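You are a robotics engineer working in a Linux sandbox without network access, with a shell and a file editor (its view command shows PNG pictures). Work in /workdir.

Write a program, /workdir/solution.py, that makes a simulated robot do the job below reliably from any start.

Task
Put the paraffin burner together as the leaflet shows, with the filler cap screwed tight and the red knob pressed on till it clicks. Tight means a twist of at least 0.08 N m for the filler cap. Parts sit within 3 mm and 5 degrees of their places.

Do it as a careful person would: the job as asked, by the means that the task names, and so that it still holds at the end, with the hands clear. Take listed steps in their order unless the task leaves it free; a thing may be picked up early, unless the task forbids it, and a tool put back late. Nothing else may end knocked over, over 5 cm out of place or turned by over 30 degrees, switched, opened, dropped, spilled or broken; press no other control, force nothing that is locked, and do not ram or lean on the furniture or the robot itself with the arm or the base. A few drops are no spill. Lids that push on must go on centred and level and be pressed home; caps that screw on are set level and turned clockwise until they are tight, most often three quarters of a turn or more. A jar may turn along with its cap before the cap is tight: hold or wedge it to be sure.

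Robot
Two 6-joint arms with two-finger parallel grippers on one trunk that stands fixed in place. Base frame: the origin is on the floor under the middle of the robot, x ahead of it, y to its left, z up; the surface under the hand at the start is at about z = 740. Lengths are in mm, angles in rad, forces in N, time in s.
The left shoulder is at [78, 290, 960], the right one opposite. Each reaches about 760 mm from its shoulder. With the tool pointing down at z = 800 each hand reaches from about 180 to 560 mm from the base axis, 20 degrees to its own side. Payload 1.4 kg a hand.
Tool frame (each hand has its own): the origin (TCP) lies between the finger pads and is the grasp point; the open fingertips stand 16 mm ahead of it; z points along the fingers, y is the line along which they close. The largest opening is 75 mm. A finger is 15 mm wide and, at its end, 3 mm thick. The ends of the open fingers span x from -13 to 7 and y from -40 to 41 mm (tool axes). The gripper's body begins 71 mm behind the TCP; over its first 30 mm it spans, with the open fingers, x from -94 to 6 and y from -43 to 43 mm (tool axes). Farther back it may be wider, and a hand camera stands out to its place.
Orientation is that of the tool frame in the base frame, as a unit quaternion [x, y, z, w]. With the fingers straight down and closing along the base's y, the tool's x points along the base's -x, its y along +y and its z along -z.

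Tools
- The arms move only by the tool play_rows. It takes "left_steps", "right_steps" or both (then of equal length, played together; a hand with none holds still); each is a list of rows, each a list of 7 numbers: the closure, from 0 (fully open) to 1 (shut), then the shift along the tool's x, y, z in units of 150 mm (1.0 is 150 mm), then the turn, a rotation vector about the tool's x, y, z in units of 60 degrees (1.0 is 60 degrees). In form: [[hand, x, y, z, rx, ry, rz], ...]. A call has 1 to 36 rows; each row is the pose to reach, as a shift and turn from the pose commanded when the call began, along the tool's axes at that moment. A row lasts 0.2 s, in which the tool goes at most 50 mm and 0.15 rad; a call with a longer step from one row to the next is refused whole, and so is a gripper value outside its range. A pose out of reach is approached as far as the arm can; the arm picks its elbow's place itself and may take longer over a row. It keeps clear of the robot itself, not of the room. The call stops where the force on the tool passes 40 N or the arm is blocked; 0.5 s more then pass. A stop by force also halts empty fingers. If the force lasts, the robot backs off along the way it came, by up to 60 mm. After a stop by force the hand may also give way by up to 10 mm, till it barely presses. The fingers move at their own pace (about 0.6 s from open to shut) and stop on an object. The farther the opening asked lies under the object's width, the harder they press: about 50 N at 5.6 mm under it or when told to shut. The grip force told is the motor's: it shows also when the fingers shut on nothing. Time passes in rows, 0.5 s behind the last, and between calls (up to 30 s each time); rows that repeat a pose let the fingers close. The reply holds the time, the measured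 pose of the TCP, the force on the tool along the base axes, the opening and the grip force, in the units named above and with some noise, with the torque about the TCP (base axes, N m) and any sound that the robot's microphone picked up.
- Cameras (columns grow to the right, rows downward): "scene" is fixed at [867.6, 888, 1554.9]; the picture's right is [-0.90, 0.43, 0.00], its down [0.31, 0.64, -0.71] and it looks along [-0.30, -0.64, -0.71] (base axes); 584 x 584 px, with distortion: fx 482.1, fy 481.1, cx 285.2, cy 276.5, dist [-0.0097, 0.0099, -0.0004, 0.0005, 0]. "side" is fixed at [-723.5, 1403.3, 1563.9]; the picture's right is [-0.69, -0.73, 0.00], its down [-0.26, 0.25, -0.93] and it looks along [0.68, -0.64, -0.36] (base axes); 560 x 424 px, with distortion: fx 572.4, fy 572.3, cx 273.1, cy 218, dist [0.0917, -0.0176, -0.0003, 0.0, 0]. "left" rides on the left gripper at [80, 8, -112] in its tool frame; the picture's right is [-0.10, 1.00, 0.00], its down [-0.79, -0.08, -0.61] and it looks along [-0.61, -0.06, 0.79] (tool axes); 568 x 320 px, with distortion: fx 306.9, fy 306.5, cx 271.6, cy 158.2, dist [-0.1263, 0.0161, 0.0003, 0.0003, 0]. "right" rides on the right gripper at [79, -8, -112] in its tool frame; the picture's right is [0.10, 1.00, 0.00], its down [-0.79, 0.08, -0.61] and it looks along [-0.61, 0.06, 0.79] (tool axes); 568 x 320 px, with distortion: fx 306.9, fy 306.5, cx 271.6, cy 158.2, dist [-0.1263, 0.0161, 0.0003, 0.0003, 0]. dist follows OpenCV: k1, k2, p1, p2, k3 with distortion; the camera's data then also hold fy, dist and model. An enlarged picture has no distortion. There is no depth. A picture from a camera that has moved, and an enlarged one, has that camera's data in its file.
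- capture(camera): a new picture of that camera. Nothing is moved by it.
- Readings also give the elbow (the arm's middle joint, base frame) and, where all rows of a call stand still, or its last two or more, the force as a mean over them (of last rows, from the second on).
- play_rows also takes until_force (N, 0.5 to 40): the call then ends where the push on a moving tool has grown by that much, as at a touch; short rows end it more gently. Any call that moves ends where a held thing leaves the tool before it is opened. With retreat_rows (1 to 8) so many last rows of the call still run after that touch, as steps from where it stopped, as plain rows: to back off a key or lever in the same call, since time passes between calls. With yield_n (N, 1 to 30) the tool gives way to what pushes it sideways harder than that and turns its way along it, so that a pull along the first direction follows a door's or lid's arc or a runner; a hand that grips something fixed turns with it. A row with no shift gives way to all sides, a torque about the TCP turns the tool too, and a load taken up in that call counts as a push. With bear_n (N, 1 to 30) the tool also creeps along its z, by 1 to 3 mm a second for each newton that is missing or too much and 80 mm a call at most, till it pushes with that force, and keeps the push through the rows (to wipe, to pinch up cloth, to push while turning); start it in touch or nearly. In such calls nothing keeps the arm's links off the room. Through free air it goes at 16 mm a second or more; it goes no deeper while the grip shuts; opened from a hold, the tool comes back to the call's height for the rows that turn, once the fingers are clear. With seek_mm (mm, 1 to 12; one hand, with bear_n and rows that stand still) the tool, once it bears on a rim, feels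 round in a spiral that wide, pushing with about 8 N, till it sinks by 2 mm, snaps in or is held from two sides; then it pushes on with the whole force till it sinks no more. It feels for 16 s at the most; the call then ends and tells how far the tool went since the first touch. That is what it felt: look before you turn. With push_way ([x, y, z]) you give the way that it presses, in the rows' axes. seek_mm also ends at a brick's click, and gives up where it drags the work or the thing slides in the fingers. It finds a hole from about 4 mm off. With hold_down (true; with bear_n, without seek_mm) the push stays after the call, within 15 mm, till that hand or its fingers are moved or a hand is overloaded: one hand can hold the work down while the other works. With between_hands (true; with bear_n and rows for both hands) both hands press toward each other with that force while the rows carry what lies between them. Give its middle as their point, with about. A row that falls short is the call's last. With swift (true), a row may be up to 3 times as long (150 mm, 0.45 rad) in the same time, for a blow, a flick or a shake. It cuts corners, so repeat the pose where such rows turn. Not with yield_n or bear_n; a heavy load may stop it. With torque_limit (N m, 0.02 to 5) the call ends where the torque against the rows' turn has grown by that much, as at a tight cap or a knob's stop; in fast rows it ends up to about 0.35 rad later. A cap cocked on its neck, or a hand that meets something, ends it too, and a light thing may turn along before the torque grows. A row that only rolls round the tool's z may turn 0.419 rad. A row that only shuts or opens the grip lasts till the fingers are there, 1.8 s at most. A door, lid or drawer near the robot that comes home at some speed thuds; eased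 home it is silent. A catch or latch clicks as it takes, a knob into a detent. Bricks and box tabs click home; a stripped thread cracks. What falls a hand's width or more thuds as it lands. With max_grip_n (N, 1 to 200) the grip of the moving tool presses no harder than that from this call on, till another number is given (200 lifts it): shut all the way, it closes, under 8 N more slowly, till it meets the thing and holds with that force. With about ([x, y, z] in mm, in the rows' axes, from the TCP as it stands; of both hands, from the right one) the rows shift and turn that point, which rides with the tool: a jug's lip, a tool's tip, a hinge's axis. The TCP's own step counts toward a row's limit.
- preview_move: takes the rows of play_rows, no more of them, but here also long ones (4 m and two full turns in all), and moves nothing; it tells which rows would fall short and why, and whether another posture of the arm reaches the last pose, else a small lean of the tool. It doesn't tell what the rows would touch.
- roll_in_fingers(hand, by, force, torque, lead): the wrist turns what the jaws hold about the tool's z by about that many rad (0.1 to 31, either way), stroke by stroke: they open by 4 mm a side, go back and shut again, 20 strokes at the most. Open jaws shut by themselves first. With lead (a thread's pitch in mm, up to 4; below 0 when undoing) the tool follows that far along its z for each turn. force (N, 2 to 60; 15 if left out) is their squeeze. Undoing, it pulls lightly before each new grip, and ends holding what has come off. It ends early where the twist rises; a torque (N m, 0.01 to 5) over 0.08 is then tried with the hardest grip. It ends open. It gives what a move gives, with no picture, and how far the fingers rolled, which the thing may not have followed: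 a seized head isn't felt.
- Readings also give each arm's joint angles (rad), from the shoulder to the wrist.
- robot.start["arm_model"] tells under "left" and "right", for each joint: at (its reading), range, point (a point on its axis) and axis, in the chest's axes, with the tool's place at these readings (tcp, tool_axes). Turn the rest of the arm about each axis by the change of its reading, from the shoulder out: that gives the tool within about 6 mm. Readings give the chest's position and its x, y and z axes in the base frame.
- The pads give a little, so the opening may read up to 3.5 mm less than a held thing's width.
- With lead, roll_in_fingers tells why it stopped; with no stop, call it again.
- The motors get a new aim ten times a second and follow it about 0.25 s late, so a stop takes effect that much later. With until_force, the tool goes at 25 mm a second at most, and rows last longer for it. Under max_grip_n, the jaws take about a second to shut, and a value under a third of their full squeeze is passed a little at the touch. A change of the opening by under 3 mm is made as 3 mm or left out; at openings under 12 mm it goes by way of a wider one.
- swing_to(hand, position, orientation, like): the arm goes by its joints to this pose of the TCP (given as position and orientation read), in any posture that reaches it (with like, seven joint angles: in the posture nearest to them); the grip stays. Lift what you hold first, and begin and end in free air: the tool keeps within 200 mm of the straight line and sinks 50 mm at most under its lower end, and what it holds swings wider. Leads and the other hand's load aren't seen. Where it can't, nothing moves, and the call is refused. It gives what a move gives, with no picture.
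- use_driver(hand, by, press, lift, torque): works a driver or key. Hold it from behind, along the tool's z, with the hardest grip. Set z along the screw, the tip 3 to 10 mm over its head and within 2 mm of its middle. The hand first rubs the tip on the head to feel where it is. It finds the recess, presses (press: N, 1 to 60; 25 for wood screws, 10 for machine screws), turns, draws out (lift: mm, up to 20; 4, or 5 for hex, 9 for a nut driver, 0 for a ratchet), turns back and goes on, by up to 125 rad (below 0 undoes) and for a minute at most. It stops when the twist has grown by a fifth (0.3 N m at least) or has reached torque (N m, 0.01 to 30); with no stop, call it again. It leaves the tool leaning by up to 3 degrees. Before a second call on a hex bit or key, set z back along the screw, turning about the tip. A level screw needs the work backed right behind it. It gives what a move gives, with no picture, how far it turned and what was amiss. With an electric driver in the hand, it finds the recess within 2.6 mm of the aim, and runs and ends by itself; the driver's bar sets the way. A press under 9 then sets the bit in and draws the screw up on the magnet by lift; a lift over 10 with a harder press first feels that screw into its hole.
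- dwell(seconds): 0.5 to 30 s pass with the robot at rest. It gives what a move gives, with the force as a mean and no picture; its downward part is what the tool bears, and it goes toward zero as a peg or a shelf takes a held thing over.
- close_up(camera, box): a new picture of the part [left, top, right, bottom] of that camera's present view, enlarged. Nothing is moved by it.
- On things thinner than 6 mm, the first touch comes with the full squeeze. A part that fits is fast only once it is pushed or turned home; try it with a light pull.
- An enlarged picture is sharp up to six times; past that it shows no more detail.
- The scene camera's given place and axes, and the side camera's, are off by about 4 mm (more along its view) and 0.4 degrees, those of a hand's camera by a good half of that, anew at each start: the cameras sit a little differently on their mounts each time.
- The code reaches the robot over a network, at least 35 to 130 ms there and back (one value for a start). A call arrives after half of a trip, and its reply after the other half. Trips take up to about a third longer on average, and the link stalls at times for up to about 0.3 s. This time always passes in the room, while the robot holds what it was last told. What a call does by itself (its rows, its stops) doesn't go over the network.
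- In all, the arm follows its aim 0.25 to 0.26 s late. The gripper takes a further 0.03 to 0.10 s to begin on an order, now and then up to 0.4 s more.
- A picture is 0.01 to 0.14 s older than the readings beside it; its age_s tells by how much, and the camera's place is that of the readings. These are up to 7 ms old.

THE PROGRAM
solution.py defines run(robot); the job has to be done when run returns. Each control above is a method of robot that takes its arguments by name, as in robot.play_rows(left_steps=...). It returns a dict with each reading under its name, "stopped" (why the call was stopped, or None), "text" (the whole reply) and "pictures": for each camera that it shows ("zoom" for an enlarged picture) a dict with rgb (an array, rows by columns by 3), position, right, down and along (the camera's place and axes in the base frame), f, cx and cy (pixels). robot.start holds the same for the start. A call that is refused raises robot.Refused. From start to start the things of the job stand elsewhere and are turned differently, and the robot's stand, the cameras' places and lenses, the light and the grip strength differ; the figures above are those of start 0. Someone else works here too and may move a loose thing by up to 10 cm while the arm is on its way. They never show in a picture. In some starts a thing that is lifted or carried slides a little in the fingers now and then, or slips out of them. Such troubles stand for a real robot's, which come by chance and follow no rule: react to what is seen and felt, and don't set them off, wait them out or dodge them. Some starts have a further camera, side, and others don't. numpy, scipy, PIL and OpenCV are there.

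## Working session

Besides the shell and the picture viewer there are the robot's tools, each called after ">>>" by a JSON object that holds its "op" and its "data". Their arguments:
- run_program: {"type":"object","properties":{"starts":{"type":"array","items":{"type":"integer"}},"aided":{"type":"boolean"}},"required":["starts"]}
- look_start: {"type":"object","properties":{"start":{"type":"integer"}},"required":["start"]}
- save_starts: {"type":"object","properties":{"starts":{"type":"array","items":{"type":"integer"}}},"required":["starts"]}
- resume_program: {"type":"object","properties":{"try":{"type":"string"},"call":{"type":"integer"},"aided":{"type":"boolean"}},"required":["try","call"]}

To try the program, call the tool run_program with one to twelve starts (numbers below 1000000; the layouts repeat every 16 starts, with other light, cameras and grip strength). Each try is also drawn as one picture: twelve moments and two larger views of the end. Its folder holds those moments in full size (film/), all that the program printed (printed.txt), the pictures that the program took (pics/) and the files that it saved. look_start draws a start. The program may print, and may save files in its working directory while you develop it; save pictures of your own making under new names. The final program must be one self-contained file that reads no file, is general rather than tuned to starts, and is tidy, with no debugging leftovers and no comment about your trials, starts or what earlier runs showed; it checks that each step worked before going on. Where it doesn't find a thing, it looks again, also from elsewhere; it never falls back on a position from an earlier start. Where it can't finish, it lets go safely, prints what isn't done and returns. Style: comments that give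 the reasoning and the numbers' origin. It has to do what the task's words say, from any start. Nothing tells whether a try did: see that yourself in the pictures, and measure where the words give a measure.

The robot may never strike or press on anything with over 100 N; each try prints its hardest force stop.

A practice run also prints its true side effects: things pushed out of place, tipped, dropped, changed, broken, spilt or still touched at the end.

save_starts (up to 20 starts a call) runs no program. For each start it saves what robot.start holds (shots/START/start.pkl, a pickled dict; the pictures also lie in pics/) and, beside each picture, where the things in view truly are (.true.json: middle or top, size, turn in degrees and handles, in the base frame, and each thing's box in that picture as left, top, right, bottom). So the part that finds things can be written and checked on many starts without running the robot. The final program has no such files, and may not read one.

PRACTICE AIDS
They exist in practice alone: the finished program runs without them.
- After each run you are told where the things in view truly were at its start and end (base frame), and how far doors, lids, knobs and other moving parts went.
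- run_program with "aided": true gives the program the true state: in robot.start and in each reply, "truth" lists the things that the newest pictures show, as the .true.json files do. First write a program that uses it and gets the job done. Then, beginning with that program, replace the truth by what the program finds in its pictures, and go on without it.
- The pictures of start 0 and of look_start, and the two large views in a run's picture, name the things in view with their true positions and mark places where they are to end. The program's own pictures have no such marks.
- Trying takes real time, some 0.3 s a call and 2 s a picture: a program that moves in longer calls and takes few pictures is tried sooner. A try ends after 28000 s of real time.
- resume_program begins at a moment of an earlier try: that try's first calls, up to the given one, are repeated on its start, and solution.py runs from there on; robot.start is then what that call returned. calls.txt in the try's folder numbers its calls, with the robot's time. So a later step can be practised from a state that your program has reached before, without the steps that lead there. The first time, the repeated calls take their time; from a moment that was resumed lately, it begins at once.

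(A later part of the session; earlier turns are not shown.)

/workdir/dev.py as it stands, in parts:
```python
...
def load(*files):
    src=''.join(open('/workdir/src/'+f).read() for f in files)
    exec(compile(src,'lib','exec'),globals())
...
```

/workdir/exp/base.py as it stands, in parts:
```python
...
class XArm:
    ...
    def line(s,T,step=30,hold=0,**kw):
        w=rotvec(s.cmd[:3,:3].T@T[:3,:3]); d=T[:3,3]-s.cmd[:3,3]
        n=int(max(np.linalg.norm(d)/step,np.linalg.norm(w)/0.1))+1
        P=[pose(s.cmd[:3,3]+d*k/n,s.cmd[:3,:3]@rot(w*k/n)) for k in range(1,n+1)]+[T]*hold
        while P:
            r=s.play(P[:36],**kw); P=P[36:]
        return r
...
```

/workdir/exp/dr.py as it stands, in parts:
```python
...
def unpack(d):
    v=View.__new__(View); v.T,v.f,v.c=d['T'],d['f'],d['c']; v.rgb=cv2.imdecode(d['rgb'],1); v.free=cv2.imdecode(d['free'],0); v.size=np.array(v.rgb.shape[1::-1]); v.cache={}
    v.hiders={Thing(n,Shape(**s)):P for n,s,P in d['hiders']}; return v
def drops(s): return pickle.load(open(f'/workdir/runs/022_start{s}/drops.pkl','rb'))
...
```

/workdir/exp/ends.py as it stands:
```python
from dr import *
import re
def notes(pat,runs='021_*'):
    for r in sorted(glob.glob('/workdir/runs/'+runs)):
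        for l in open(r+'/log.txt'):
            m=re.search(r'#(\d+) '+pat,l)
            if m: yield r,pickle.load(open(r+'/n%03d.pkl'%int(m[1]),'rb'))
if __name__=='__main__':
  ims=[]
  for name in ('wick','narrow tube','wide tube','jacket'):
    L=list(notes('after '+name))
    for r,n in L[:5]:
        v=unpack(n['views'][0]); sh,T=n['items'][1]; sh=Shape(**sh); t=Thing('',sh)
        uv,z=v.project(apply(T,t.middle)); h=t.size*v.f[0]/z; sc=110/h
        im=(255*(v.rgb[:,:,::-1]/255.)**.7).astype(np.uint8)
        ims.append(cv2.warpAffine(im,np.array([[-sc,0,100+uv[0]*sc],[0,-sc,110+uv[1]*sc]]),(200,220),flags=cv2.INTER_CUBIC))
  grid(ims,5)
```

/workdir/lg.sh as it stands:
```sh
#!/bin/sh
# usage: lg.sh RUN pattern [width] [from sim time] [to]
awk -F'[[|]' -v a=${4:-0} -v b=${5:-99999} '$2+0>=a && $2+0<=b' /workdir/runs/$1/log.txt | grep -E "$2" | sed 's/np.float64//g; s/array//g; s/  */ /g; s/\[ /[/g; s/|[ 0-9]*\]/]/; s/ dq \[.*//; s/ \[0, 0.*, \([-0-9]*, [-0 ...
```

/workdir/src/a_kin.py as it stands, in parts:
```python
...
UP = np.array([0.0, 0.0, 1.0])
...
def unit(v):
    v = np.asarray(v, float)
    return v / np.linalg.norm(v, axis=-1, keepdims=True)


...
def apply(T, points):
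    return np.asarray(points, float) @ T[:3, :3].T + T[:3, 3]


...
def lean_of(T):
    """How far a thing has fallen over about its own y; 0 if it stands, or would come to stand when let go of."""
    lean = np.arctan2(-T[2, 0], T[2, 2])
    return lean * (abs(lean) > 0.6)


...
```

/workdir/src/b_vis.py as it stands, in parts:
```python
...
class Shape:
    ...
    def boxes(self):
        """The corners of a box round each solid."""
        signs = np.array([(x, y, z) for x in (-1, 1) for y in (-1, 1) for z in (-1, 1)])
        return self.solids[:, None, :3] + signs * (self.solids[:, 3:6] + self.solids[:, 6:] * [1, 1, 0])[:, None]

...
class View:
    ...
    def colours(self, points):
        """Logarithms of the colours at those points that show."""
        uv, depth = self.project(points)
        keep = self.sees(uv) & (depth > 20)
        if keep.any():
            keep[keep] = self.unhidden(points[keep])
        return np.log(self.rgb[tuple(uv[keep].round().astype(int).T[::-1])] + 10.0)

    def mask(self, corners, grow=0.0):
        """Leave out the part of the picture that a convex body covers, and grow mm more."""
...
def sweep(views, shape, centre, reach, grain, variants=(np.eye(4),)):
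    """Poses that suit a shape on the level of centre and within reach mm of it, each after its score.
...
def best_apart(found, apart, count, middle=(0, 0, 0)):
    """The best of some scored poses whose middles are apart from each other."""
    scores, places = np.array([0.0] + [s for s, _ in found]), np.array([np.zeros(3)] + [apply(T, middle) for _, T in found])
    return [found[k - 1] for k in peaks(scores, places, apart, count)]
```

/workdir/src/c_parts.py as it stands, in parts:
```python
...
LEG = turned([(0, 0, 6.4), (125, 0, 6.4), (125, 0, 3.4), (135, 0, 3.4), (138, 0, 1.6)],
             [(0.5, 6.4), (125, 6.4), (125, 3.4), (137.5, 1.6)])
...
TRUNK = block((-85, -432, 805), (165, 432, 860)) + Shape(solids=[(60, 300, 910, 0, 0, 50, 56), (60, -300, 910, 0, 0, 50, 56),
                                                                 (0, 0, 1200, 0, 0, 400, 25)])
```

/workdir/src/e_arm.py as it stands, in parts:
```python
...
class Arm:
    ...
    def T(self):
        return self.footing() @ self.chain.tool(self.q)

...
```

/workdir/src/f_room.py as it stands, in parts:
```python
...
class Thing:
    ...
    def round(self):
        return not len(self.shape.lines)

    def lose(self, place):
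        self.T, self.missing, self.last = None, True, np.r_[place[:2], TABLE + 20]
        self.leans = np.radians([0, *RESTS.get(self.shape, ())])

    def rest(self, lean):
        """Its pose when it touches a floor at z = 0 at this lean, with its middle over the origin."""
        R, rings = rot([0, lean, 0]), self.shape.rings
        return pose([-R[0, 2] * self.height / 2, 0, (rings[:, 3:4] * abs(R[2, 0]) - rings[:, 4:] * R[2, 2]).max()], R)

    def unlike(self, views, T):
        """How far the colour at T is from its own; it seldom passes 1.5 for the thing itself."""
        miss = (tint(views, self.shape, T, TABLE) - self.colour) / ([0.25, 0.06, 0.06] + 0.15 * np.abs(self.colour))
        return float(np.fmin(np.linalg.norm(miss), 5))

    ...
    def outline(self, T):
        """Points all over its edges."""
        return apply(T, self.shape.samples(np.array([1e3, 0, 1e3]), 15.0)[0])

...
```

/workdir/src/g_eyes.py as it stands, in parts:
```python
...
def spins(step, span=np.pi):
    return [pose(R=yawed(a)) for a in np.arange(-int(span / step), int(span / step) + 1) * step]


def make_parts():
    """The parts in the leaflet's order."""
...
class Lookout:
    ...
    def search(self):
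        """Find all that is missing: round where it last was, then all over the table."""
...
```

>>> {"op": "run_program", "data": {"starts": [56,58,59,62], "aided": true}}

```text
start 56: the program ran to its end; ended at 2156 s after 505 calls; force stops 0; side effects: ps leg0 on the floor; picture: runs/024_start56/film.png
truly, at the start (base frame, mm): paraffin burner tank middle [531.0, 112.0, 791.0], turned -83.0 degrees; burner wick middle [607.0, -133.0, 762.0], turned 73.0 degrees; burner collar middle [715.0, -237.0, 758.0], turned 39.0 degrees; narrow flame tube middle [611.0, -300.0, 773.0], turned 30.0 degrees; wide flame tube middle [370.0, 276.0, 780.0], turned -160.0 degrees; burner jacket middle [483.0, -71.0, 780.0], turned -108.0 degrees; flame spreader middle [257.0, -188.0, 754.0], turned 50.0 degrees; burner leg middle [473.0, -205.0, 819.0], turned -102.0 degrees; burner leg middle [462.0, -254.0, 819.0], turned -102.0 degrees; burner leg middle [452.0, -303.0, 819.0], turned -102.0 degrees; pot stand middle [548.0, 536.0, 753.0], turned 68.0 degrees; filler cap middle [367.0, 38.0, 749.0], turned 11.0 degrees; wick knob middle [377.0, 344.0, 749.0], turned 46.0 degrees; leg holder middle [462.0, -254.0, 756.0], turned -102.0 degrees
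truly, at the end (base frame, mm): paraffin burner tank middle [531.0, 112.0, 791.0], turned -83.0 degrees; burner wick middle [607.0, -133.0, 762.0], turned 73.0 degrees; burner collar middle [715.0, -237.0, 758.0], turned 39.0 degrees; narrow flame tube middle [611.0, -300.0, 773.0], turned 30.0 degrees; wide flame tube middle [370.0, 276.0, 780.0], turned -160.0 degrees; burner jacket middle [483.0, -71.0, 780.0], turned -108.0 degrees; flame spreader middle [257.0, -188.0, 754.0], turned 50.0 degrees; burner leg middle [590.0, -388.0, 7.0], turned -14.0 degrees; burner leg middle [285.0, -338.0, 747.0], turned -4.0 degrees; burner leg middle [516.0, -318.0, 765.0], turned -105.0 degrees; pot stand middle [548.0, 536.0, 753.0], turned 68.0 degrees; filler cap middle [367.0, 38.0, 749.0], turned 11.0 degrees; wick knob middle [377.0, 344.0, 749.0], turned 46.0 degrees; leg holder middle [458.0, -253.0, 756.0], turned -102.0 degrees; burner leaflet middle [762.0, 129.0, 873.0], turned -96.0 degrees

start 58: the program ran to its end; ended at 801 s after 241 calls; force stops 0; side effects: none; picture: runs/024_start58/film.png
truly, at the start (base frame, mm): paraffin burner tank middle [495.0, 324.0, 791.0], turned -98.0 degrees; burner wick middle [397.0, 161.0, 762.0], turned 64.0 degrees; burner collar middle [330.0, 45.0, 758.0], turned -58.0 degrees; narrow flame tube middle [515.0, 86.0, 773.0], turned -37.0 degrees; wide flame tube middle [327.0, 256.0, 780.0], turned 134.0 degrees; burner jacket middle [669.0, -140.0, 780.0], turned 135.0 degrees; flame spreader middle [632.0, -268.0, 754.0], turned 67.0 degrees; burner leg middle [461.0, -112.0, 819.0], turned -61.0 degrees; burner leg middle [485.0, -156.0, 819.0], turned -61.0 degrees; burner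 leg middle [509.0, -199.0, 819.0], turned -61.0 degrees; pot stand middle [353.0, 586.0, 753.0], turned -154.0 degrees; filler cap middle [547.0, 164.0, 749.0], turned 2.0 degrees; wick knob middle [519.0, 491.0, 749.0], turned -134.0 degrees; leg holder middle [485.0, -156.0, 756.0], turned -61.0 degrees
truly, at the end (base frame, mm): paraffin burner tank middle [495.0, 324.0, 791.0], turned -98.0 degrees; burner wick middle [397.0, 161.0, 762.0], turned 64.0 degrees; burner collar middle [330.0, 45.0, 758.0], turned -58.0 degrees; narrow flame tube middle [515.0, 86.0, 773.0], turned -37.0 degrees; wide flame tube middle [327.0, 256.0, 780.0], turned 134.0 degrees; burner jacket middle [669.0, -140.0, 780.0], turned 135.0 degrees; flame spreader middle [632.0, -268.0, 754.0], turned 67.0 degrees; burner leg middle [474.0, -133.0, 829.0], turned -51.0 degrees; burner leg middle [484.0, -160.0, 820.0], turned -62.0 degrees; burner leg middle [303.0, -103.0, 810.0], turned 5.0 degrees; pot stand middle [353.0, 586.0, 753.0], turned -154.0 degrees; filler cap middle [547.0, 164.0, 749.0], turned 2.0 degrees; wick knob middle [519.0, 491.0, 749.0], turned -134.0 degrees; leg holder middle [483.0, -155.0, 756.0], turned -63.0 degrees

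start 59: the program ran to its end; ended at 1151 s after 326 calls; force stops 0; side effects: none; picture: runs/024_start59/film.png
truly, at the start (base frame, mm): paraffin burner tank middle [525.0, 197.0, 791.0], turned 113.0 degrees; burner wick middle [603.0, -13.0, 762.0], turned -132.0 degrees; burner collar middle [248.0, 289.0, 758.0], turned -56.0 degrees; narrow flame tube middle [527.0, -229.0, 773.0], turned -132.0 degrees; wide flame tube middle [644.0, 530.0, 780.0], turned -61.0 degrees; burner jacket middle [554.0, -157.0, 780.0], turned -85.0 degrees; flame spreader middle [363.0, -83.0, 754.0], turned 19.0 degrees; burner leg middle [457.0, -49.0, 819.0], turned -91.0 degrees; burner leg middle [456.0, -99.0, 819.0], turned -91.0 degrees; burner leg middle [455.0, -149.0, 819.0], turned -91.0 degrees; pot stand middle [367.0, 573.0, 753.0], turned 162.0 degrees; filler cap middle [533.0, 356.0, 749.0], turned -96.0 degrees; wick knob middle [354.0, 260.0, 749.0], turned 100.0 degrees; leg holder middle [456.0, -99.0, 756.0], turned -91.0 degrees
truly, at the end (base frame, mm): paraffin burner tank middle [525.0, 197.0, 791.0], turned 113.0 degrees; burner wick middle [603.0, -13.0, 762.0], turned -132.0 degrees; burner collar middle [248.0, 289.0, 758.0], turned -56.0 degrees; narrow flame tube middle [527.0, -229.0, 773.0], turned -132.0 degrees; wide flame tube middle [644.0, 530.0, 780.0], turned -61.0 degrees; burner jacket middle [558.0, -158.0, 780.0], turned -85.0 degrees; flame spreader middle [362.0, -82.0, 754.0], turned 19.0 degrees; burner leg middle [254.0, 20.0, 747.0], turned 4.0 degrees; burner leg middle [357.0, -127.0, 746.0], turned -41.0 degrees; burner leg middle [528.0, -137.0, 747.0], turned 141.0 degrees; pot stand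 middle [367.0, 573.0, 753.0], turned 162.0 degrees; filler cap middle [533.0, 356.0, 749.0], turned -96.0 degrees; wick knob middle [354.0, 260.0, 749.0], turned 100.0 degrees; leg holder middle [456.0, -98.0, 756.0], turned -92.0 degrees

start 62: the program ran to its end; ended at 1624 s after 414 calls; force stops 0; side effects: none; picture: runs/024_start62/film.png
truly, at the start (base frame, mm): paraffin burner tank middle [517.0, 268.0, 791.0], turned -89.0 degrees; burner wick middle [534.0, 73.0, 762.0], turned -175.0 degrees; burner collar middle [258.0, -88.0, 758.0], turned -158.0 degrees; narrow flame tube middle [399.0, 135.0, 773.0], turned 34.0 degrees; wide flame tube middle [314.0, 222.0, 780.0], turned 87.0 degrees; burner jacket middle [718.0, -75.0, 780.0], turned 179.0 degrees; flame spreader middle [410.0, -250.0, 754.0], turned -40.0 degrees; burner leg middle [487.0, -148.0, 819.0], turned -84.0 degrees; burner leg middle [492.0, -197.0, 819.0], turned -84.0 degrees; burner leg middle [498.0, -247.0, 819.0], turned -84.0 degrees; pot stand middle [597.0, 584.0, 753.0], turned -142.0 degrees; filler cap middle [378.0, 421.0, 749.0], turned 31.0 degrees; wick knob middle [283.0, 290.0, 749.0], turned -66.0 degrees; leg holder middle [492.0, -197.0, 756.0], turned -84.0 degrees
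truly, at the end (base frame, mm): paraffin burner tank middle [517.0, 268.0, 791.0], turned -89.0 degrees; burner wick middle [534.0, 73.0, 762.0], turned -175.0 degrees; burner collar middle [258.0, -88.0, 758.0], turned -158.0 degrees; narrow flame tube middle [399.0, 135.0, 773.0], turned 34.0 degrees; wide flame tube middle [314.0, 222.0, 780.0], turned 87.0 degrees; burner jacket middle [718.0, -75.0, 780.0], turned 179.0 degrees; flame spreader middle [410.0, -250.0, 754.0], turned -40.0 degrees; burner leg middle [408.0, -20.0, 810.0], turned -125.0 degrees; burner leg middle [479.0, -52.0, 747.0], turned -43.0 degrees; burner leg middle [328.0, 53.0, 747.0], turned 51.0 degrees; pot stand middle [597.0, 584.0, 753.0], turned -142.0 degrees; filler cap middle [378.0, 421.0, 749.0], turned 31.0 degrees; wick knob middle [283.0, 290.0, 749.0], turned -66.0 degrees; leg holder middle [490.0, -196.0, 756.0], turned -85.0 degrees
```

```bash
cd /workdir; for r in 024_start56 024_start58 024_start59 024_start62; do echo $r; ./lg.sh $r "DROPPED|RESULT|FOUND|TROUBLE|LEFT|SETUP|width|plan leg|set down" 170 280; done
```

```text
024_start56
[285] plan leg 6.5 right 60.0 direct takes 0.92 mounts 1.56 direct 6.5
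[318] width 12.0 32.5 [-1.02 0.92 -1.72 -0.06 -0.3 -0. ]
[322] DROPPED leg [([516.0, -318.0, 765.0], 109)]
[636] FOUND (([112.71, -385.6 , 746.46]), (89.8591415393436)) [([516.0, -318.0, 765.0], 109)]
[636] plan leg inf left -25.0 direct takes inf mounts inf direct inf
[636] TROUBLE leg no hand can bring the leg to its place [([516.0, -318.0, 765.0], 109)]
[636] RESULT leg FAILED [([516.0, -318.0, 765.0], 109)]
[636] plan leg 4.43 right 52.0 direct takes 0.84 mounts 0.3 direct 4.43
[684] width 11.9 33.2 [1.15 0.44 -1.37 0.03 0.11 -0.02]
[694] DROPPED leg [([289.0, -338.0, 747.0], 90), ([516.0, -318.0, 765.0], 109)]
[1397] FOUND None [([289.0, -338.0, 747.0], 90), ([516.0, -318.0, 765.0], 109)]
[1397] RESULT leg FAILED [([289.0, -338.0, 747.0], 90), ([516.0, -318.0, 765.0], 109)]
[1397] plan leg 2.37 right 36.0 direct takes 0.69 mounts 0.85 direct 2.37
[1432] width 12.0 33.0 [-0.22 -0.99 -0.71 -0.13 -0.03 -0.02]
[1444] DROPPED leg [([453.0, -355.0, 7.0], 90), ([285.0, -338.0, 747.0], 90), ([516.0, -318.0, 765.0], 108)]
[2155] FOUND None [([590.0, -388.0, 7.0], 90), ([285.0, -338.0, 747.0], 90), ([516.0, -318.0, 765.0], 108)]
[2155] RESULT leg FAILED [([590.0, -388.0, 7.0], 90), ([285.0, -338.0, 747.0], 90), ([516.0, -318.0, 765.0], 108)]
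024_start58
[292] plan leg 2.54 left 36.0 direct takes 0.86 mounts 1.15 direct 2.54
[330] width 12.0 32.8 [1.53 0.72 2.06 -0.06 -0.05 0.14]
[333] DROPPED leg [([475.0, -132.0, 830.0], 23), ([487.0, -160.0, 820.0], 6)]
[482] FOUND (([155.39, -218.81, 746.53]), (90.04897892725705)) [([475.0, -132.0, 830.0], 23), ([487.0, -160.0, 820.0], 6)]
[482] plan leg inf left -25.0 direct takes inf mounts inf direct inf
[482] TROUBLE leg no hand can bring the leg to its place [([475.0, -132.0, 830.0], 23), ([487.0, -160.0, 820.0], 6)]
[482] RESULT leg FAILED [([475.0, -132.0, 830.0], 23), ([487.0, -160.0, 820.0], 6)]
[482] plan leg 3.27 left 44.0 direct takes 0.86 mounts 0.35 direct 3.27
[528] SETUP FAILED the leg holder isn't where it was
[578] FOUND (([473.49, -158.82, 819.08]), (-0.0)) [([475.0, -132.0, 830.0], 23), ([487.0, -160.0, 820.0], 6)]
[578] RESULT leg ok [([475.0, -132.0, 830.0], 23), ([487.0, -160.0, 820.0], 6)]
[578] plan leg 5.88 right 60.0 direct takes 0.96 mounts 0.14 direct 5.88
[620] width 12.0 31.9 [-1.54 1.22 -0.2 0.17 -0.24 -0.11]
[633] DROPPED leg [([474.0, -133.0, 829.0], 25), ([484.0, -160.0, 820.0], 6), ([288.0, -88.0, 747.0], 90)]
[735] FOUND (([272.16, -94.52, 746.56]), (-89.9340443998998)) [([474.0, -133.0, 829.0], 25), ([484.0, -160.0, 820.0], 6), ([288.0, -88.0, 747.0], 90)]
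[735] plan leg 24.23 right 76.0 relay takes inf mounts inf direct inf
[764] width 12.0 31.9 [-1.33 -1.19 4.28 0.08 -0.28 -0.16]
[766] set down at [290. -110.] 10.02 inf [-0. 76. 45.]
[801] LEFT [([474.0, -133.0, 829.0], 25), ([484.0, -160.0, 820.0], 6), ([303.0, -102.0, 810.0], 0)]
[801] RESULT leg ok [([474.0, -133.0, 829.0], 25), ([484.0, -160.0, 820.0], 6), ([303.0, -102.0, 810.0], 0)]
024_start59
[287] plan leg 3.55 right 44.0 direct takes 0.82 mounts 0.22 direct 3.55
[323] width 12.0 34.0 [-0.38 -1.68 -1.91 0.05 0.07 -0.12]
[327] DROPPED leg [([528.0, -137.0, 747.0], 90)]
[453] FOUND (([169.5 , -280.73, 746.4 ]), (90.03125472107159)) [([528.0, -137.0, 747.0], 90)]
[453] plan leg inf left -25.0 direct takes inf mounts inf direct inf
[453] TROUBLE leg no hand can bring the leg to its place [([528.0, -137.0, 747.0], 90)]
[453] RESULT leg FAILED [([528.0, -137.0, 747.0], 90)]
[453] plan leg 3.15 left 36.0 direct takes 0.81 mounts 1.52 direct 3.15
[491] width 12.2 32.8 [1.54 -0.24 0.6 0.24 0.1 0.23]
[494] DROPPED leg [([357.0, -127.0, 746.0], 90), ([528.0, -137.0, 747.0], 90)]
[772] FOUND (([171.35, 317.87, 746.37]), (90.0008128804793)) [([357.0, -127.0, 746.0], 90), ([528.0, -137.0, 747.0], 90)]
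[772] plan leg inf left -25.0 direct takes inf mounts inf direct inf
[772] TROUBLE leg no hand can bring the leg to its place [([357.0, -127.0, 746.0], 90), ([528.0, -137.0, 747.0], 90)]
[772] RESULT leg FAILED [([357.0, -127.0, 746.0], 90), ([528.0, -137.0, 747.0], 90)]
[772] plan leg 1.68 left 28.0 direct takes 0.73 mounts 0.49 direct 1.68
[814] width 12.0 34.0 [-1.55 1.23 1.99 0.03 -0.16 -0.15]
[825] DROPPED leg [([235.0, -9.0, 747.0], 90), ([357.0, -127.0, 746.0], 90), ([528.0, -137.0, 747.0], 90)]
[931] FOUND (([236.07, -16.26, 746.87]), (-89.57938376464553)) [([235.0, -9.0, 747.0], 90), ([357.0, -127.0, 746.0], 90), ([528.0, -137.0, 747.0], 90)]
[931] plan leg 71.54 right -100.0 relay takes inf mounts inf direct inf
[964] width 11.8 34.1 [-1.12 0.58 4.09 0.08 -0.06 -0.03]
[966] set down at [290. 139.] 61.59 inf [-90. -10. 28.]
[1007] LEFT [([281.0, 84.0, 746.0], 90), ([357.0, -127.0, 746.0], 90), ([528.0, -137.0, 747.0], 90)]
[1007] plan leg 22.85 left 72.0 relay takes inf mounts inf direct inf
[1051] width 11.8 34.3 [-1.62 0.64 2.61 -0.11 -0.12 -0.26]
[1052] set down at [260. 10.] 9.84 inf [-0. 72. -30.]
[1150] LEFT [([254.0, 20.0, 747.0], 90), ([357.0, -127.0, 746.0], 90), ([528.0, -137.0, 747.0], 90)]
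[1150] RESULT leg ok [([254.0, 20.0, 747.0], 90), ([357.0, -127.0, 746.0], 90), ([528.0, -137.0, 747.0], 90)]
024_start62
[321] width 12.2 33.5 [1.76 -0.63 -0.76 0.07 0.44 0.04]
[331] DROPPED leg [([400.0, -32.0, 747.0], 90)]
[1011] FOUND (([113.34, -128.7 , 746.99]), (89.79656020053288)) [([400.0, -32.0, 747.0], 90)]
[1011] plan leg inf left -25.0 direct takes inf mounts inf direct inf
[1011] TROUBLE leg no hand can bring the leg to its place [([400.0, -32.0, 747.0], 90)]
[1011] RESULT leg FAILED [([400.0, -32.0, 747.0], 90)]
[1011] plan leg 4.45 left 52.0 direct takes 1.01 mounts 0.21 direct 4.45
[1050] width 12.2 33.7 [1.37 0.77 -1.9 0.12 0.32 0.02]
[1060] DROPPED leg [([400.0, -32.0, 747.0], 90), ([452.0, -26.0, 747.0], 90)]
[1346] FOUND (([128.3 , 282.29, 747.6 ]), (90.87357058401456)) [([400.0, -32.0, 747.0], 90), ([452.0, -26.0, 747.0], 90)]
[1346] plan leg inf left -25.0 direct takes inf mounts inf direct inf
[1346] TROUBLE leg no hand can bring the leg to its place [([400.0, -32.0, 747.0], 90), ([452.0, -26.0, 747.0], 90)]
[1346] RESULT leg FAILED [([400.0, -32.0, 747.0], 90), ([452.0, -26.0, 747.0], 90)]
[1346] plan leg 5.19 right 52.0 direct takes 0.99 mounts 0.29 direct 5.19
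[1389] width 12.2 33.7 [0.01 -0.77 -2.53 -0.18 0.15 -0.13]
[1406] DROPPED leg [([365.0, -2.0, 746.0], 90), ([430.0, -6.0, 747.0], 90), ([350.0, 19.0, 755.0], 99)]
[1524] FOUND (([366.04, -5.95, 747.53]), (90.80257053608246)) [([365.0, -2.0, 746.0], 90), ([430.0, -6.0, 747.0], 90), ([350.0, 19.0, 755.0], 99)]
[1524] plan leg 25.38 left 76.0 relay takes inf mounts inf direct inf
[1563] width 12.2 34.2 [0.68 -0.2 0.36 0.45 0.38 0.11]
[1564] set down at [410. -20.] 9.48 inf [-0. 76. 0.]
[1624] LEFT [([408.0, -20.0, 810.0], 0), ([479.0, -52.0, 747.0], 90), ([328.0, 53.0, 747.0], 90)]
[1624] RESULT leg ok [([408.0, -20.0, 810.0], 0), ([479.0, -52.0, 747.0], 90), ([328.0, 53.0, 747.0], 90)]
```

```bash
cd /workdir && ./lg.sh 024_start62 "guess|lies|ends" 150 331 560; echo; ./lg.sh 024_start59 "guess|lies|ends" 150 494 680;  echo; ./lg.sh 024_start59 "guess|lies|ends" 150 825 940; ./lg.sh 024_start58 "guess|lies|ends" 150 633 740
```

```text
[380] guess leg 0.24 [457.03 185.95] 90.0
[414] #28 lies leg 0.15 -0.0 0.57 [0.15 0.05 0.08 0.11 0.09 0.1 ] [105, 144, 116, 115, 89, 105]
[414] guess leg 0.23 [397.03 -30.05] 90.0
[424] #29 lies leg 0.44 90.49 2.12 [0.18 0.4 0.08 0.17 0.44 0. ] [150, 180, 181, 160, 161, 0]
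[424] guess leg 0.18 [187.03 -18.05] 90.0
[431] #30 lies leg 0.62 90.03 5.0 [0.1 0.03 0.61 0.11 0.62 0.11] [90, 137, 72, 96, 70, 34]
[444] #31 ends leg [0.61 0.25 0.51] [0.46 0.42]
[444] #32 ends leg [0.6 0.22 0.45] [0.46 0.42]
[444] guess leg 0.17 [514.03 146.95] 90.0
[448] #33 lies leg 0.13 89.98 0.27 [0.06 0.09 0.12 0.13 0.09 0.1 ] [169, 131, 163, 163, 130, 178]
[448] guess leg 0.15 [175.03 -153.05] 90.0
[455] #34 lies leg 0.29 -0.0 5.0 [0.29 0.13 0.14 0.04 0.16 0.07] [87, 50, 166, 110, 129, 94]
[455] guess leg 0.14 [367.03 -84.05] 90.0
[462] #35 lies leg 0.36 90.67 2.09 [0.15 0.36 0.05 0.13 0.35 0.06] [139, 180, 168, 160, 161, 166]
[462] guess leg 0.13 [727.03 -6.05] 90.0
[476] #36 lies leg 0.49 90.29 0.55 [0.15 0.16 0.2 0.49 0.11 0.46] [74, 176, 89, 153, 82, 169]
[489] #37 ends leg [0.5 0.41 0.13] [0.35 0.24]
[489] #38 ends leg [0.46 0.13 0.14] [0.35 0.24]
[523] guess leg 0.2 [176. -231.] 90.0
[559] #39 lies leg 0.25 89.93 2.47 [0.14 0.1 0.23 0.05 0.25 0.13] [142, 81, 179, 100, 161, 86]
[559] guess leg 0.2 [389. -45.] 90.0

[542] guess leg 0.18 [412.6 -133.28] 90.0
[577] #41 lies leg 0.0 -0.0 5.0 [0. 0.1 0.17 0.15 0.38 0.12] [0, 138, 79, 113, 129, 163]
[577] guess leg 0.18 [739.6 -166.28] 90.0
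[588] #42 lies leg 0.29 90.31 1.08 [0. 0.11 0.21 0.29 0.06 0.26] [0, 181, 156, 161, 150, 182]
[588] guess leg 0.17 [556.6 -100.28] 90.0
[596] #43 lies leg 0.28 89.71 1.8 [0.1 0.26 0.11 0.14 0.28 0.05] [138, 132, 93, 121, 125, 113]
[596] guess leg 0.16 [451.6 127.72] 90.0
[604] #44 lies leg 0.17 90.44 0.45 [0.1 0.08 0.09 0.17 0.09 0.13] [110, 121, 80, 160, 112, 180]
[604] guess leg 0.15 [550.6 88.72] 90.0
[612] #45 lies leg 0.14 89.87 0.16 [0.06 0.11 0.04 0.14 0.09 0.12] [146, 133, 125, 108, 90, 137]
[612] guess leg 0.15 [184.6 -58.28] 90.0
[624] #46 lies leg 0.64 89.19 1.85 [0.5 0.08 0.56 0. 0.64 0.11] [121, 97, 180, 0, 160, 79]
[638] #47 ends leg [0.66 0.33 0.49] [0.49 0.44]
[638] #48 ends leg [0.58 0.31 0.43] [0.49 0.44]
[638] guess leg 0.14 [499.6 -202.28] 90.0
[645] #49 lies leg 0.28 -0.0 5.0 [0.28 0.15 0.14 0.2 0.09 0.17] [52, 150, 104, 82, 62, 94]
[679] guess leg 0.23 [485. 108.] 90.0

[878] guess leg 0.18 [233.61 -19.44] 90.0
[916] #65 lies leg 0.47 90.42 0.96 [0.04 0.44 0. 0.47 0.45 0.08] [130, 171, 0, 158, 162, 167]
[931] #66 ends leg [0.46 0.77 0.39] [0.54 0.57]
[931] #67 ends leg [0.61 0.67 0.44] [0.54 0.57]
[683] guess leg 0.21 [271.57 -102.5 ] 90.0
[720] #48 lies leg 0.72 90.07 1.25 [0.05 0. 0.69 0.13 0.1 0.72] [123, 0, 168, 168, 164, 168]
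[735] #49 ends leg [0.73 0.41 0.19] [0.44 0.55]
[735] #50 ends leg [0.7 0.75 0.2 ] [0.44 0.55]
```

```bash
cd /workdir && cat sheet.py; python3 sheet.py 2 0.8 024_62:29,35,30,36 024_59:41,65
```

```text
import cv2,numpy as np,sys
# usage: sheet.py ncols scale RUN:n,n,n RUN:n ...   (every view of a note is one tile)
n=int(sys.argv[1]); s=float(sys.argv[2]); ims=[]
for a in sys.argv[3:]:
    r,ks=a.split(':'); r=r.replace('_','_start')
    for k in ks.split(','):
        im=cv2.imread(f'/workdir/runs/{r}/n{int(k):03d}.jpg')
        ims+=[cv2.resize(t,None,fx=s,fy=s,interpolation=cv2.INTER_AREA) for t in np.split(im,im.shape[1]//852,1)]
while len(ims)%n: ims.append(ims[0]*0)
cv2.imwrite('/workdir/v/a.png',np.vstack([np.hstack(ims[i:i+n]) for i in range(0,len(ims),n)]))
```

View /workdir/v/a.png

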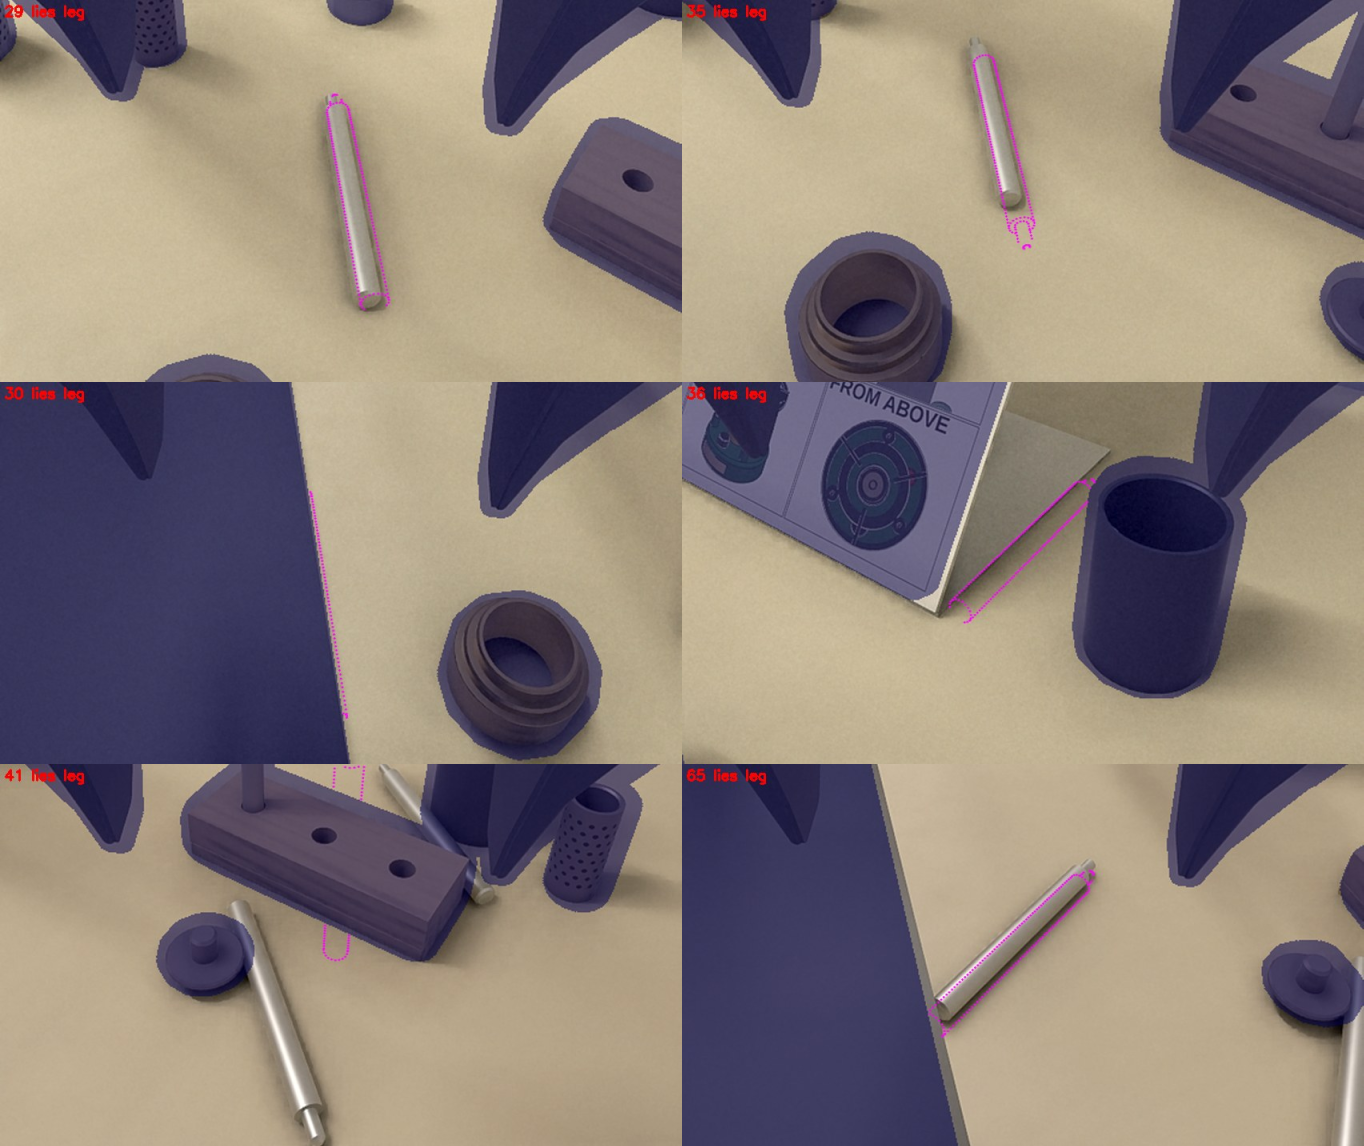

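```bash
cd /workdir && cat exp/dr.py | head -30; cat > exp/ridge.py <<'EOF'
from ends import *
import ast
def ridge(view, T):
    across = unit(np.cross(T[:3, 2], view.T[:3, 3] - T[:3, 3]))
    lines = [view.colours(apply(T, np.outer(range(10, 120, 5), UP)) + t * across) for t in (-20, *range(-9, 10), 20)]
    if min(map(len, lines)) < 5: return 0.0
    profile = np.array([np.median(line.mean(1)) for line in lines])
    return np.ptp(profile) - abs(profile[0] - profile[-1])
if __name__=='__main__':
  for r in sorted(glob.glob('/workdir/runs/02[34]_*')):
    true=[]; out=[]
    for l in open(r+'/log.txt'):
        if 'DROPPED leg' in l: true=[np.array(c) for c,_ in ast.literal_eval(l.split('DROPPED leg ')[1])]
        m=re.search(r'#(\d+) lies leg',l)
        if m and (true or '024' in r):
            n=pickle.load(open(r+'/n%03d.pkl'%int(m[1]),'rb')); v=unpack(n['views'][0]); T=n['items'][0][1]
            if not lean_of(T): continue
            d=min([np.linalg.norm(apply(T,[0,0,69])-c) for c in true]+[999])
            out.append((d<35,int(m[1]),n['rest'][0],ridge(v,T)))
    print(r[-11:],'TRUE',' '.join('#%d %.2f/%.2f'%o[1:] for o in out if o[0]))
    print('    false',len(out),' '.join('#%d %.2f/%.2f'%o[1:] for o in sorted(out,key=lambda o:-o[3]) if not o[0] and o[3]>.2))
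EOF
cd exp && OMP_NUM_THREADS=1 python3 ridge.py
```

```text
import sys; sys.path.insert(0,'/workdir')
import dev
dev.load('e_arm.py','f_room.py','g_eyes.py','h_hands.py','i_job.py')
from dev import *
def unpack(d):
    v=View.__new__(View); v.T,v.f,v.c=d['T'],d['f'],d['c']; v.rgb=cv2.imdecode(d['rgb'],1); v.free=cv2.imdecode(d['free'],0); v.size=np.array(v.rgb.shape[1::-1]); v.cache={}
    v.hiders={Thing(n,Shape(**s)):P for n,s,P in d['hiders']}; return v
def drops(s): return pickle.load(open(f'/workdir/runs/022_start{s}/drops.pkl','rb'))
if __name__=='__main__':
    ims=[]
    for s,k in [(44,1),(45,0),(46,0),(46,3),(47,2),(47,4),(47,5),(45,6),(45,8),(46,10),(47,9),(46,11)]:
        d=drops(s)[k]; t=d['new'][0]
        for vd in d['views'][:2]:
            v=unpack(vd); uv,z=v.project(t['centre']); h=max(t['size'])*.9*v.f[0]/z; sc=90/h
            im=(255*(v.rgb[:,:,::-1]/255.)**.7).astype(np.uint8)
            ims.append(cv2.warpAffine(im,np.array([[-sc,0,90+uv[0]*sc],[0,-sc,90+uv[1]*sc]]),(180,180),flags=cv2.INTER_CUBIC))
    grid(ims,6)
023_start60 TRUE 
    false 2 
023_start61 TRUE 
    false 0 
023_start62 TRUE 
    false 4 #122 0.75/1.50
023_start63 TRUE 
    false 0 
024_start56 TRUE #30 0.35/0.23 #55 0.40/0.67 #64 0.38/0.81 #73 0.37/0.64 #82 0.38/0.76 #97 0.41/0.76 #107 0.40/0.79 #114 0.39/0.72 #125 0.35/0.71
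    false 56 #117 0.48/0.66 #130 0.48/0.66 #88 0.51/0.66 #103 0.50/0.50 #39 0.16/0.46 #81 0.13/0.42 #128 0.18/0.39 #44 0.29/0.36 #116 0.29/0.33 #101 0.46/0.33 #111 0.33/0.26
024_start58 TRUE #48 0.72/1.65
    false 8 #32 0.19/0.72 #28 0.26/0.51 #27 0.17/0.41
024_start59 TRUE #51 0.34/0.92 #53 0.47/0.90 #65 0.47/1.58
    false 15 #43 0.28/0.84 #42 0.29/0.51 #52 0.25/0.50 #44 0.17/0.40
024_start62 TRUE #29 0.44/0.63 #35 0.36/0.72 #40 0.43/0.80 #50 0.47/0.62 #59 0.46/0.93 #68 0.42/0.71 #72 0.32/1.01 #73 0.38/1.09 #77 0.46/0.75 #93 0.36/0.68 #94 0.57/1.05
    false 32 #36 0.49/0.73
```

```bash
cd /workdir && grep -l "slipped\|leaves the tool\|left the tool" runs/*/log.txt; for r in $(grep -l "slipped\|left the tool" runs/*/log.txt); do echo $r; grep -n -B4 -m1 "slipped\|left the tool" $r | grep -v settle | sed 's/np.float64//g; s/array//g; s/  */ /g' | cut -c1-200; done
```

```text
runs/015_start32/log.txt
runs/015_start39/log.txt
runs/015_start42/log.txt
runs/021_start120/log.txt
runs/021_start123/log.txt
runs/022_start45/log.txt
runs/015_start32/log.txt
106-[ 539| 587] screw [ 0. -120. 112.]
107-[ 570| 616] stroke 231.59 None z [ 0.22 0.82 -2.54] M [-0.08, -0.15, 0.06] F [ 2. -1.1 3.3] dq [-3.62 5.3 21.44 -0.31 8.37 -8.09] w 30.7
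108-[ 595| 644] stroke 231.59 None z [-0.36 1.24 -2.99] M [-0.09, -0.21, 0.05] F [ 1.3 -0.6 2.6] dq [-3.2 3.18 13.66 10.09 5.71 -7.58] w 31.2
109-[ 619| 673] stroke 231.71 None z [-0.43 0.54 -3.05] M [-0.03, -0.19, 0.08] F [ 0.7 -0.1 3.2] dq [-5.63 3.52 14.19 8.55 3.71 -8.06] w 31.2
110:[ 638| 691] REPLY left ['stopped in row 22 (left hand): the held thing left the tool; the commanded pose is now the measured one']
runs/015_start39/log.txt
93-[ 476| 503] stroke 104.76 stopped in row 21 (left hand): the torque grew by the amount asked; the commanded pose is now the measured one z [ 2.92 7.3 -1.07] M [0.13, -0.05, -0.03] F [ 2.7 -0.1 3.8]
94-[ 496| 520] stroke 112.1 None z [ 3.05 8.46 -0.94] M [0.08, 0.02, 0.06] F [ 5.3 -0.1 2.8] dq [ 1.83 32.39 -2.56 28.26 -8.15 -0.13] w 30.7
95-[ 512| 536] stroke 112.48 None z [ 1.9 5.74 -0.99] M [0.02, -0.17, 0.04] F [-2. 1. 1.6] dq [-1.09 27.34 12.08 17.48 -1.09 2.84] w 30.7
96-[ 528| 552] stroke 111.01 None z [ 2.63 2.98 -1.78] M [0.03, -0.13, 0.29] F [-2.9 -0.8 1.6] dq [ -3.91 31.52 -6.6 51.63 -0.18 -35.14] w 30.4
97:[ 541| 563] REPLY left ['stopped in row 13 (left hand): the held thing left the tool; the commanded pose is now the measured one']
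runs/015_start42/log.txt
96-[ 476| 522] stroke 232.16 None z [ 0.31 -0.82 -2.1 ] M [-0.06, 0.05, 0.03] F [ 3.3 -1.4 2.8] dq [-4.29 5.17 13.87 10.95 7.23 -2.98] w 30.9
97-[ 502| 549] stroke 231.99 None z [ 0.1 0.7 -2.21] M [-0.02, 0.11, 0.05] F [ 3.1 -0.8 3.4] dq [-1.98 7.44 11.57 13.23 7.36 -4.69] w 30.6
98-[ 526| 570] stroke 229.8 None z [ 0.9 10.32 -3.03] M [0.03, -0.18, 0.27] F [-0.3 -1.1 1.3] dq [ 9.22 -0.02 12.64 26.71 -21.92 -33.51] w 30.8
99-[ 550| 595] stroke 229.28 None z [ 0.91 11.85 -2.32] M [-0.02, 0.05, 0.31] F [2.5 1.9 1.7] dq [ 9.62 -4.87 13.24 30.74 -35.86 -38.09] w 30.6
100:[ 573| 618] REPLY left ['stopped in row 36 (left hand): the held thing left the tool; the commanded pose is now the measured one']
runs/021_start120/log.txt
721-[ 2240|2501 314] grasp miss [-0.01 1.28 0.94 -0.12 0.27 -0.07]
722-[ 2243|2502 314] width 5.7 33.9 [ 0.03 0.88 1.02 -0.08 0.2 0.06]
723-[ 2255|2513 315] #160 cal 0.53 1576
724-[ 2255|2514 316] tank [541.25 107.48 739.24] -1.0 [0, 0, 0, 0, 0, 0, 0, 0, 0, 0, 0, 0, 0, 0, 0, 1, 1, 1, 1, 1, 1, 1, 1, 1, 1, 1, 1, 1, 1, 1, 1, 1, 1, 1, 1, 1, 1, 1, 1, 1, 1] 182.37
725:[ 2269|2525 318] REPLY left ['stopped in row 6 (left hand): the held thing left the tool; the commanded pose is now the measured one']
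runs/021_start123/log.txt
242-[ 846|1076 187] grasp miss [ 0.69 -0.35 1.03 -0.03 -0.08 -0.09]
243-[ 849|1078 187] width 37.0 34.8 [ 0.37 -0.39 0.33 0.01 0.04 -0. ]
244-[ 858|1091 188] #55 cal 0.59 522
245-[ 858|1091 189] tank [540.37 194.92 739.92] 2.49 [0, 0, 0, 0, 0, 0, 0, 0, 0, 0, 0, 0, 0, 0, 0, 0, 0, 0] 44.62
246:[ 864|1098 189] REPLY left ['stopped in row 16 (left hand): the held thing left the tool; the commanded pose is now the measured one']
runs/022_start45/log.txt
83-[ 429| 293 48] #32 see narrow tube 0.78 129 0.49 [ 0.43 -1. -0.53] 5
84-[ 429| 293 49] grasp miss [ 0.01 0.75 -1.02 -0.09 -0.04 -0.04]
85-[ 431| 294 49] width 28.5 37.1 [ 0.01 0.35 -1.05 -0.1 -0.01 0.01]
86:[ 437| 301 50] REPLY right ['stopped in row 6 (right hand): the held thing left the tool; the commanded pose is now the measured one']
```

```bash
cd /workdir && ./lg.sh 024_start59 "load|at \[|REPLY|settle" 130 1051 1151 | cut -c1-130 | head -40; cat > exp/legsweep2.py <<'EOF'
from ridge import *
leg=make_parts()[8]; leg.lose(np.zeros(3))
for s,k in [(45,8),(45,9),(45,10),(46,9),(46,10),(47,8),(47,9),(47,10)][int(sys.argv[1])::2]:
    d=drops(s)[k]; true=[np.array(t['centre']) for t in d['truth'] if t['name']=='burner leg' and t['centre'][2]<815]; row=[]
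    V=[unpack(v) for v in d['views']]; t0=time.time()
    for v in V:
        for th,P in v.hiders.items(): v.mask(th.outline(P) if th.round else apply(P,th.corners),5)
        for c in TRUNK.boxes(): v.mask(c,10)
    ways=[W@leg.rest(np.pi/2) for W in spins(6/69,1.6)]
    F=best_apart(sweep(V,LEG,np.r_[d['at'][:2],740],260,3,ways),24,100,leg.middle); t1=time.time()
    for v in V: v.hiders={}
    S=[(sc,sorted([ridge(v,T) for v in V])[::-1],leg.unlike(V,T),T) for sc,T in F]
    for fn in (lambda a,b,u:a-.06*u, lambda a,b,u:a+.2*np.mean(b[:2])-.03*u, lambda a,b,u:a+.3*b[1]-.03*u):
        f=best_apart([(1+fn(a,b,u),T) for a,b,u,T in S],60,8,leg.middle)
        hit=[min(np.linalg.norm(apply(T,leg.middle)-c) for c in true)<30 for _,T in f]
        row.append(' '.join('%s%.2f'%('*'*int(h),sc-1) for (sc,T),h in list(zip(f,hit))[:5]))
    print(s,k,len(true),' | '.join(row),round(t1-t0),round(time.time()-t1),flush=True)
EOF
cd exp; (OMP_NUM_THREADS=1 python3 legsweep2.py 0 & OMP_NUM_THREADS=1 python3 legsweep2.py 1; wait)
```

```text
[1052] set down at [260. 10.] 9.84 inf [-0. 72. -30.]
[1079] #78 load leg 0.82 182 0.86 [-0.31 1.78 -0.7 0.08 -0.12 0.22]
[1083] settle [-1.49 -1.1 1.56] lag [0.42 1.21 -1.85 -6.2 2.52 -0.45]
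[1086] settle [5.21 -8. 8.62] lag [0.34 2.01 5.28 28.07 14.94 -11.38]
[1089] settle [6.46 -6.47 8.92] lag [-1.07 12.47 4.74 36.42 13.82 -5.08]
[1092] settle [5.88 -6.57 8.76] lag [-1.74 16.13 7.89 40.82 15.35 -8.91]
[1096] settle [6. -6.44 8.55] lag [1.07 16.72 11.51 42.97 24.57 -4.34]
[1099] settle [6.23 -6.88 8.44] lag [-0.29 14.75 9.56 58.56 25.65 -2.97]
[1099] at [7.35 5.66 20.44] tilt [-1.69 -1.67] push 0 F [0.4 0.7 3.7]
[1100] at [4.2 4.53 20.55] tilt [-0.92 -1.18] push 0 F [1. -0.9 2. ]
[1100] at [4.73 4.4 20.4 ] tilt [-1. -1.18] push 0 F [0. 1.1 5.9]
[1108] at [0.79 1.2 20.6 ] tilt [-0.24 -0.39] push 0.5 F [0.2 -1. 4. ]
[1115] at [0.04 1.35 19.88] tilt [-0.15 -0.22] push 1 F [-0.2 1.3 2.8]
[1122] at [-1.86 0.47 17.63] tilt [0.52 -0.22] push 2 F [0.1 -0.4 3. ]
[1129] at [-1.88 0.48 14.5 ] tilt [0.31 -0.08] push 1 F [-0.9 -0.7 1.8]
[1136] at [-2.32 -0.23 11.4 ] tilt [0.57 0.1 ] push 0.5 F [-1.3 0.8 2. ]
[1137] at [4.94 1.15 8.7 ] tilt [-0.96 -0.49] push 0 F [0.4 0.1 5.1]
[1138] at [6.38 1.1 8.08] tilt [-1.2 -0.49] push 0 F [-2.5 0.3 5.2]
[1145] at [-2.81 -1.57 3.4 ] tilt [0.67 0.33] push 0.5 F [-0.9 0.2 1.3]
[1146] at [2.55 1.48 -0.19] tilt [-0.77 -0.55] push 0 F [-0.4 0.2 3.4]
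[1149] REPLY left ['heard: thud']
45 9 2 *0.18 0.17 0.14 *0.12 0.12 | *0.29 *0.23 0.18 0.18 0.16 | *0.33 0.21 *0.19 0.18 0.16 9 0
45 8 1 0.17 0.16 0.15 0.15 0.12 | 0.26 0.18 0.17 0.17 0.16 | 0.29 0.18 0.18 0.17 0.16 9 0
46 9 2 0.27 0.19 0.18 *0.16 0.16 | 0.41 *0.25 0.24 0.22 0.20 | 0.42 0.27 *0.26 0.23 0.20 9 0
45 10 3 0.25 0.15 0.14 *0.13 0.12 | 0.37 *0.29 0.25 0.24 0.16 | 0.37 *0.33 0.26 0.23 0.18 9 0
47 8 1 0.16 *0.13 0.13 0.11 0.11 | *0.22 0.21 0.17 0.16 0.14 | 0.21 *0.19 0.17 0.17 0.14 9 0
46 10 3 0.21 0.19 0.19 *0.18 0.17 | *0.33 0.32 0.23 0.20 0.19 | *0.39 0.34 0.23 0.20 0.20 9 0
47 10 3 *0.20 *0.19 0.15 0.11 0.11 | *0.36 *0.34 *0.29 0.21 0.20 | *0.42 *0.39 *0.32 0.22 0.20 9 0
47 9 2 *0.23 0.20 0.16 *0.15 0.15 | *0.37 0.23 0.20 0.19 *0.19 | *0.42 0.26 0.20 0.19 0.18 9 0
```

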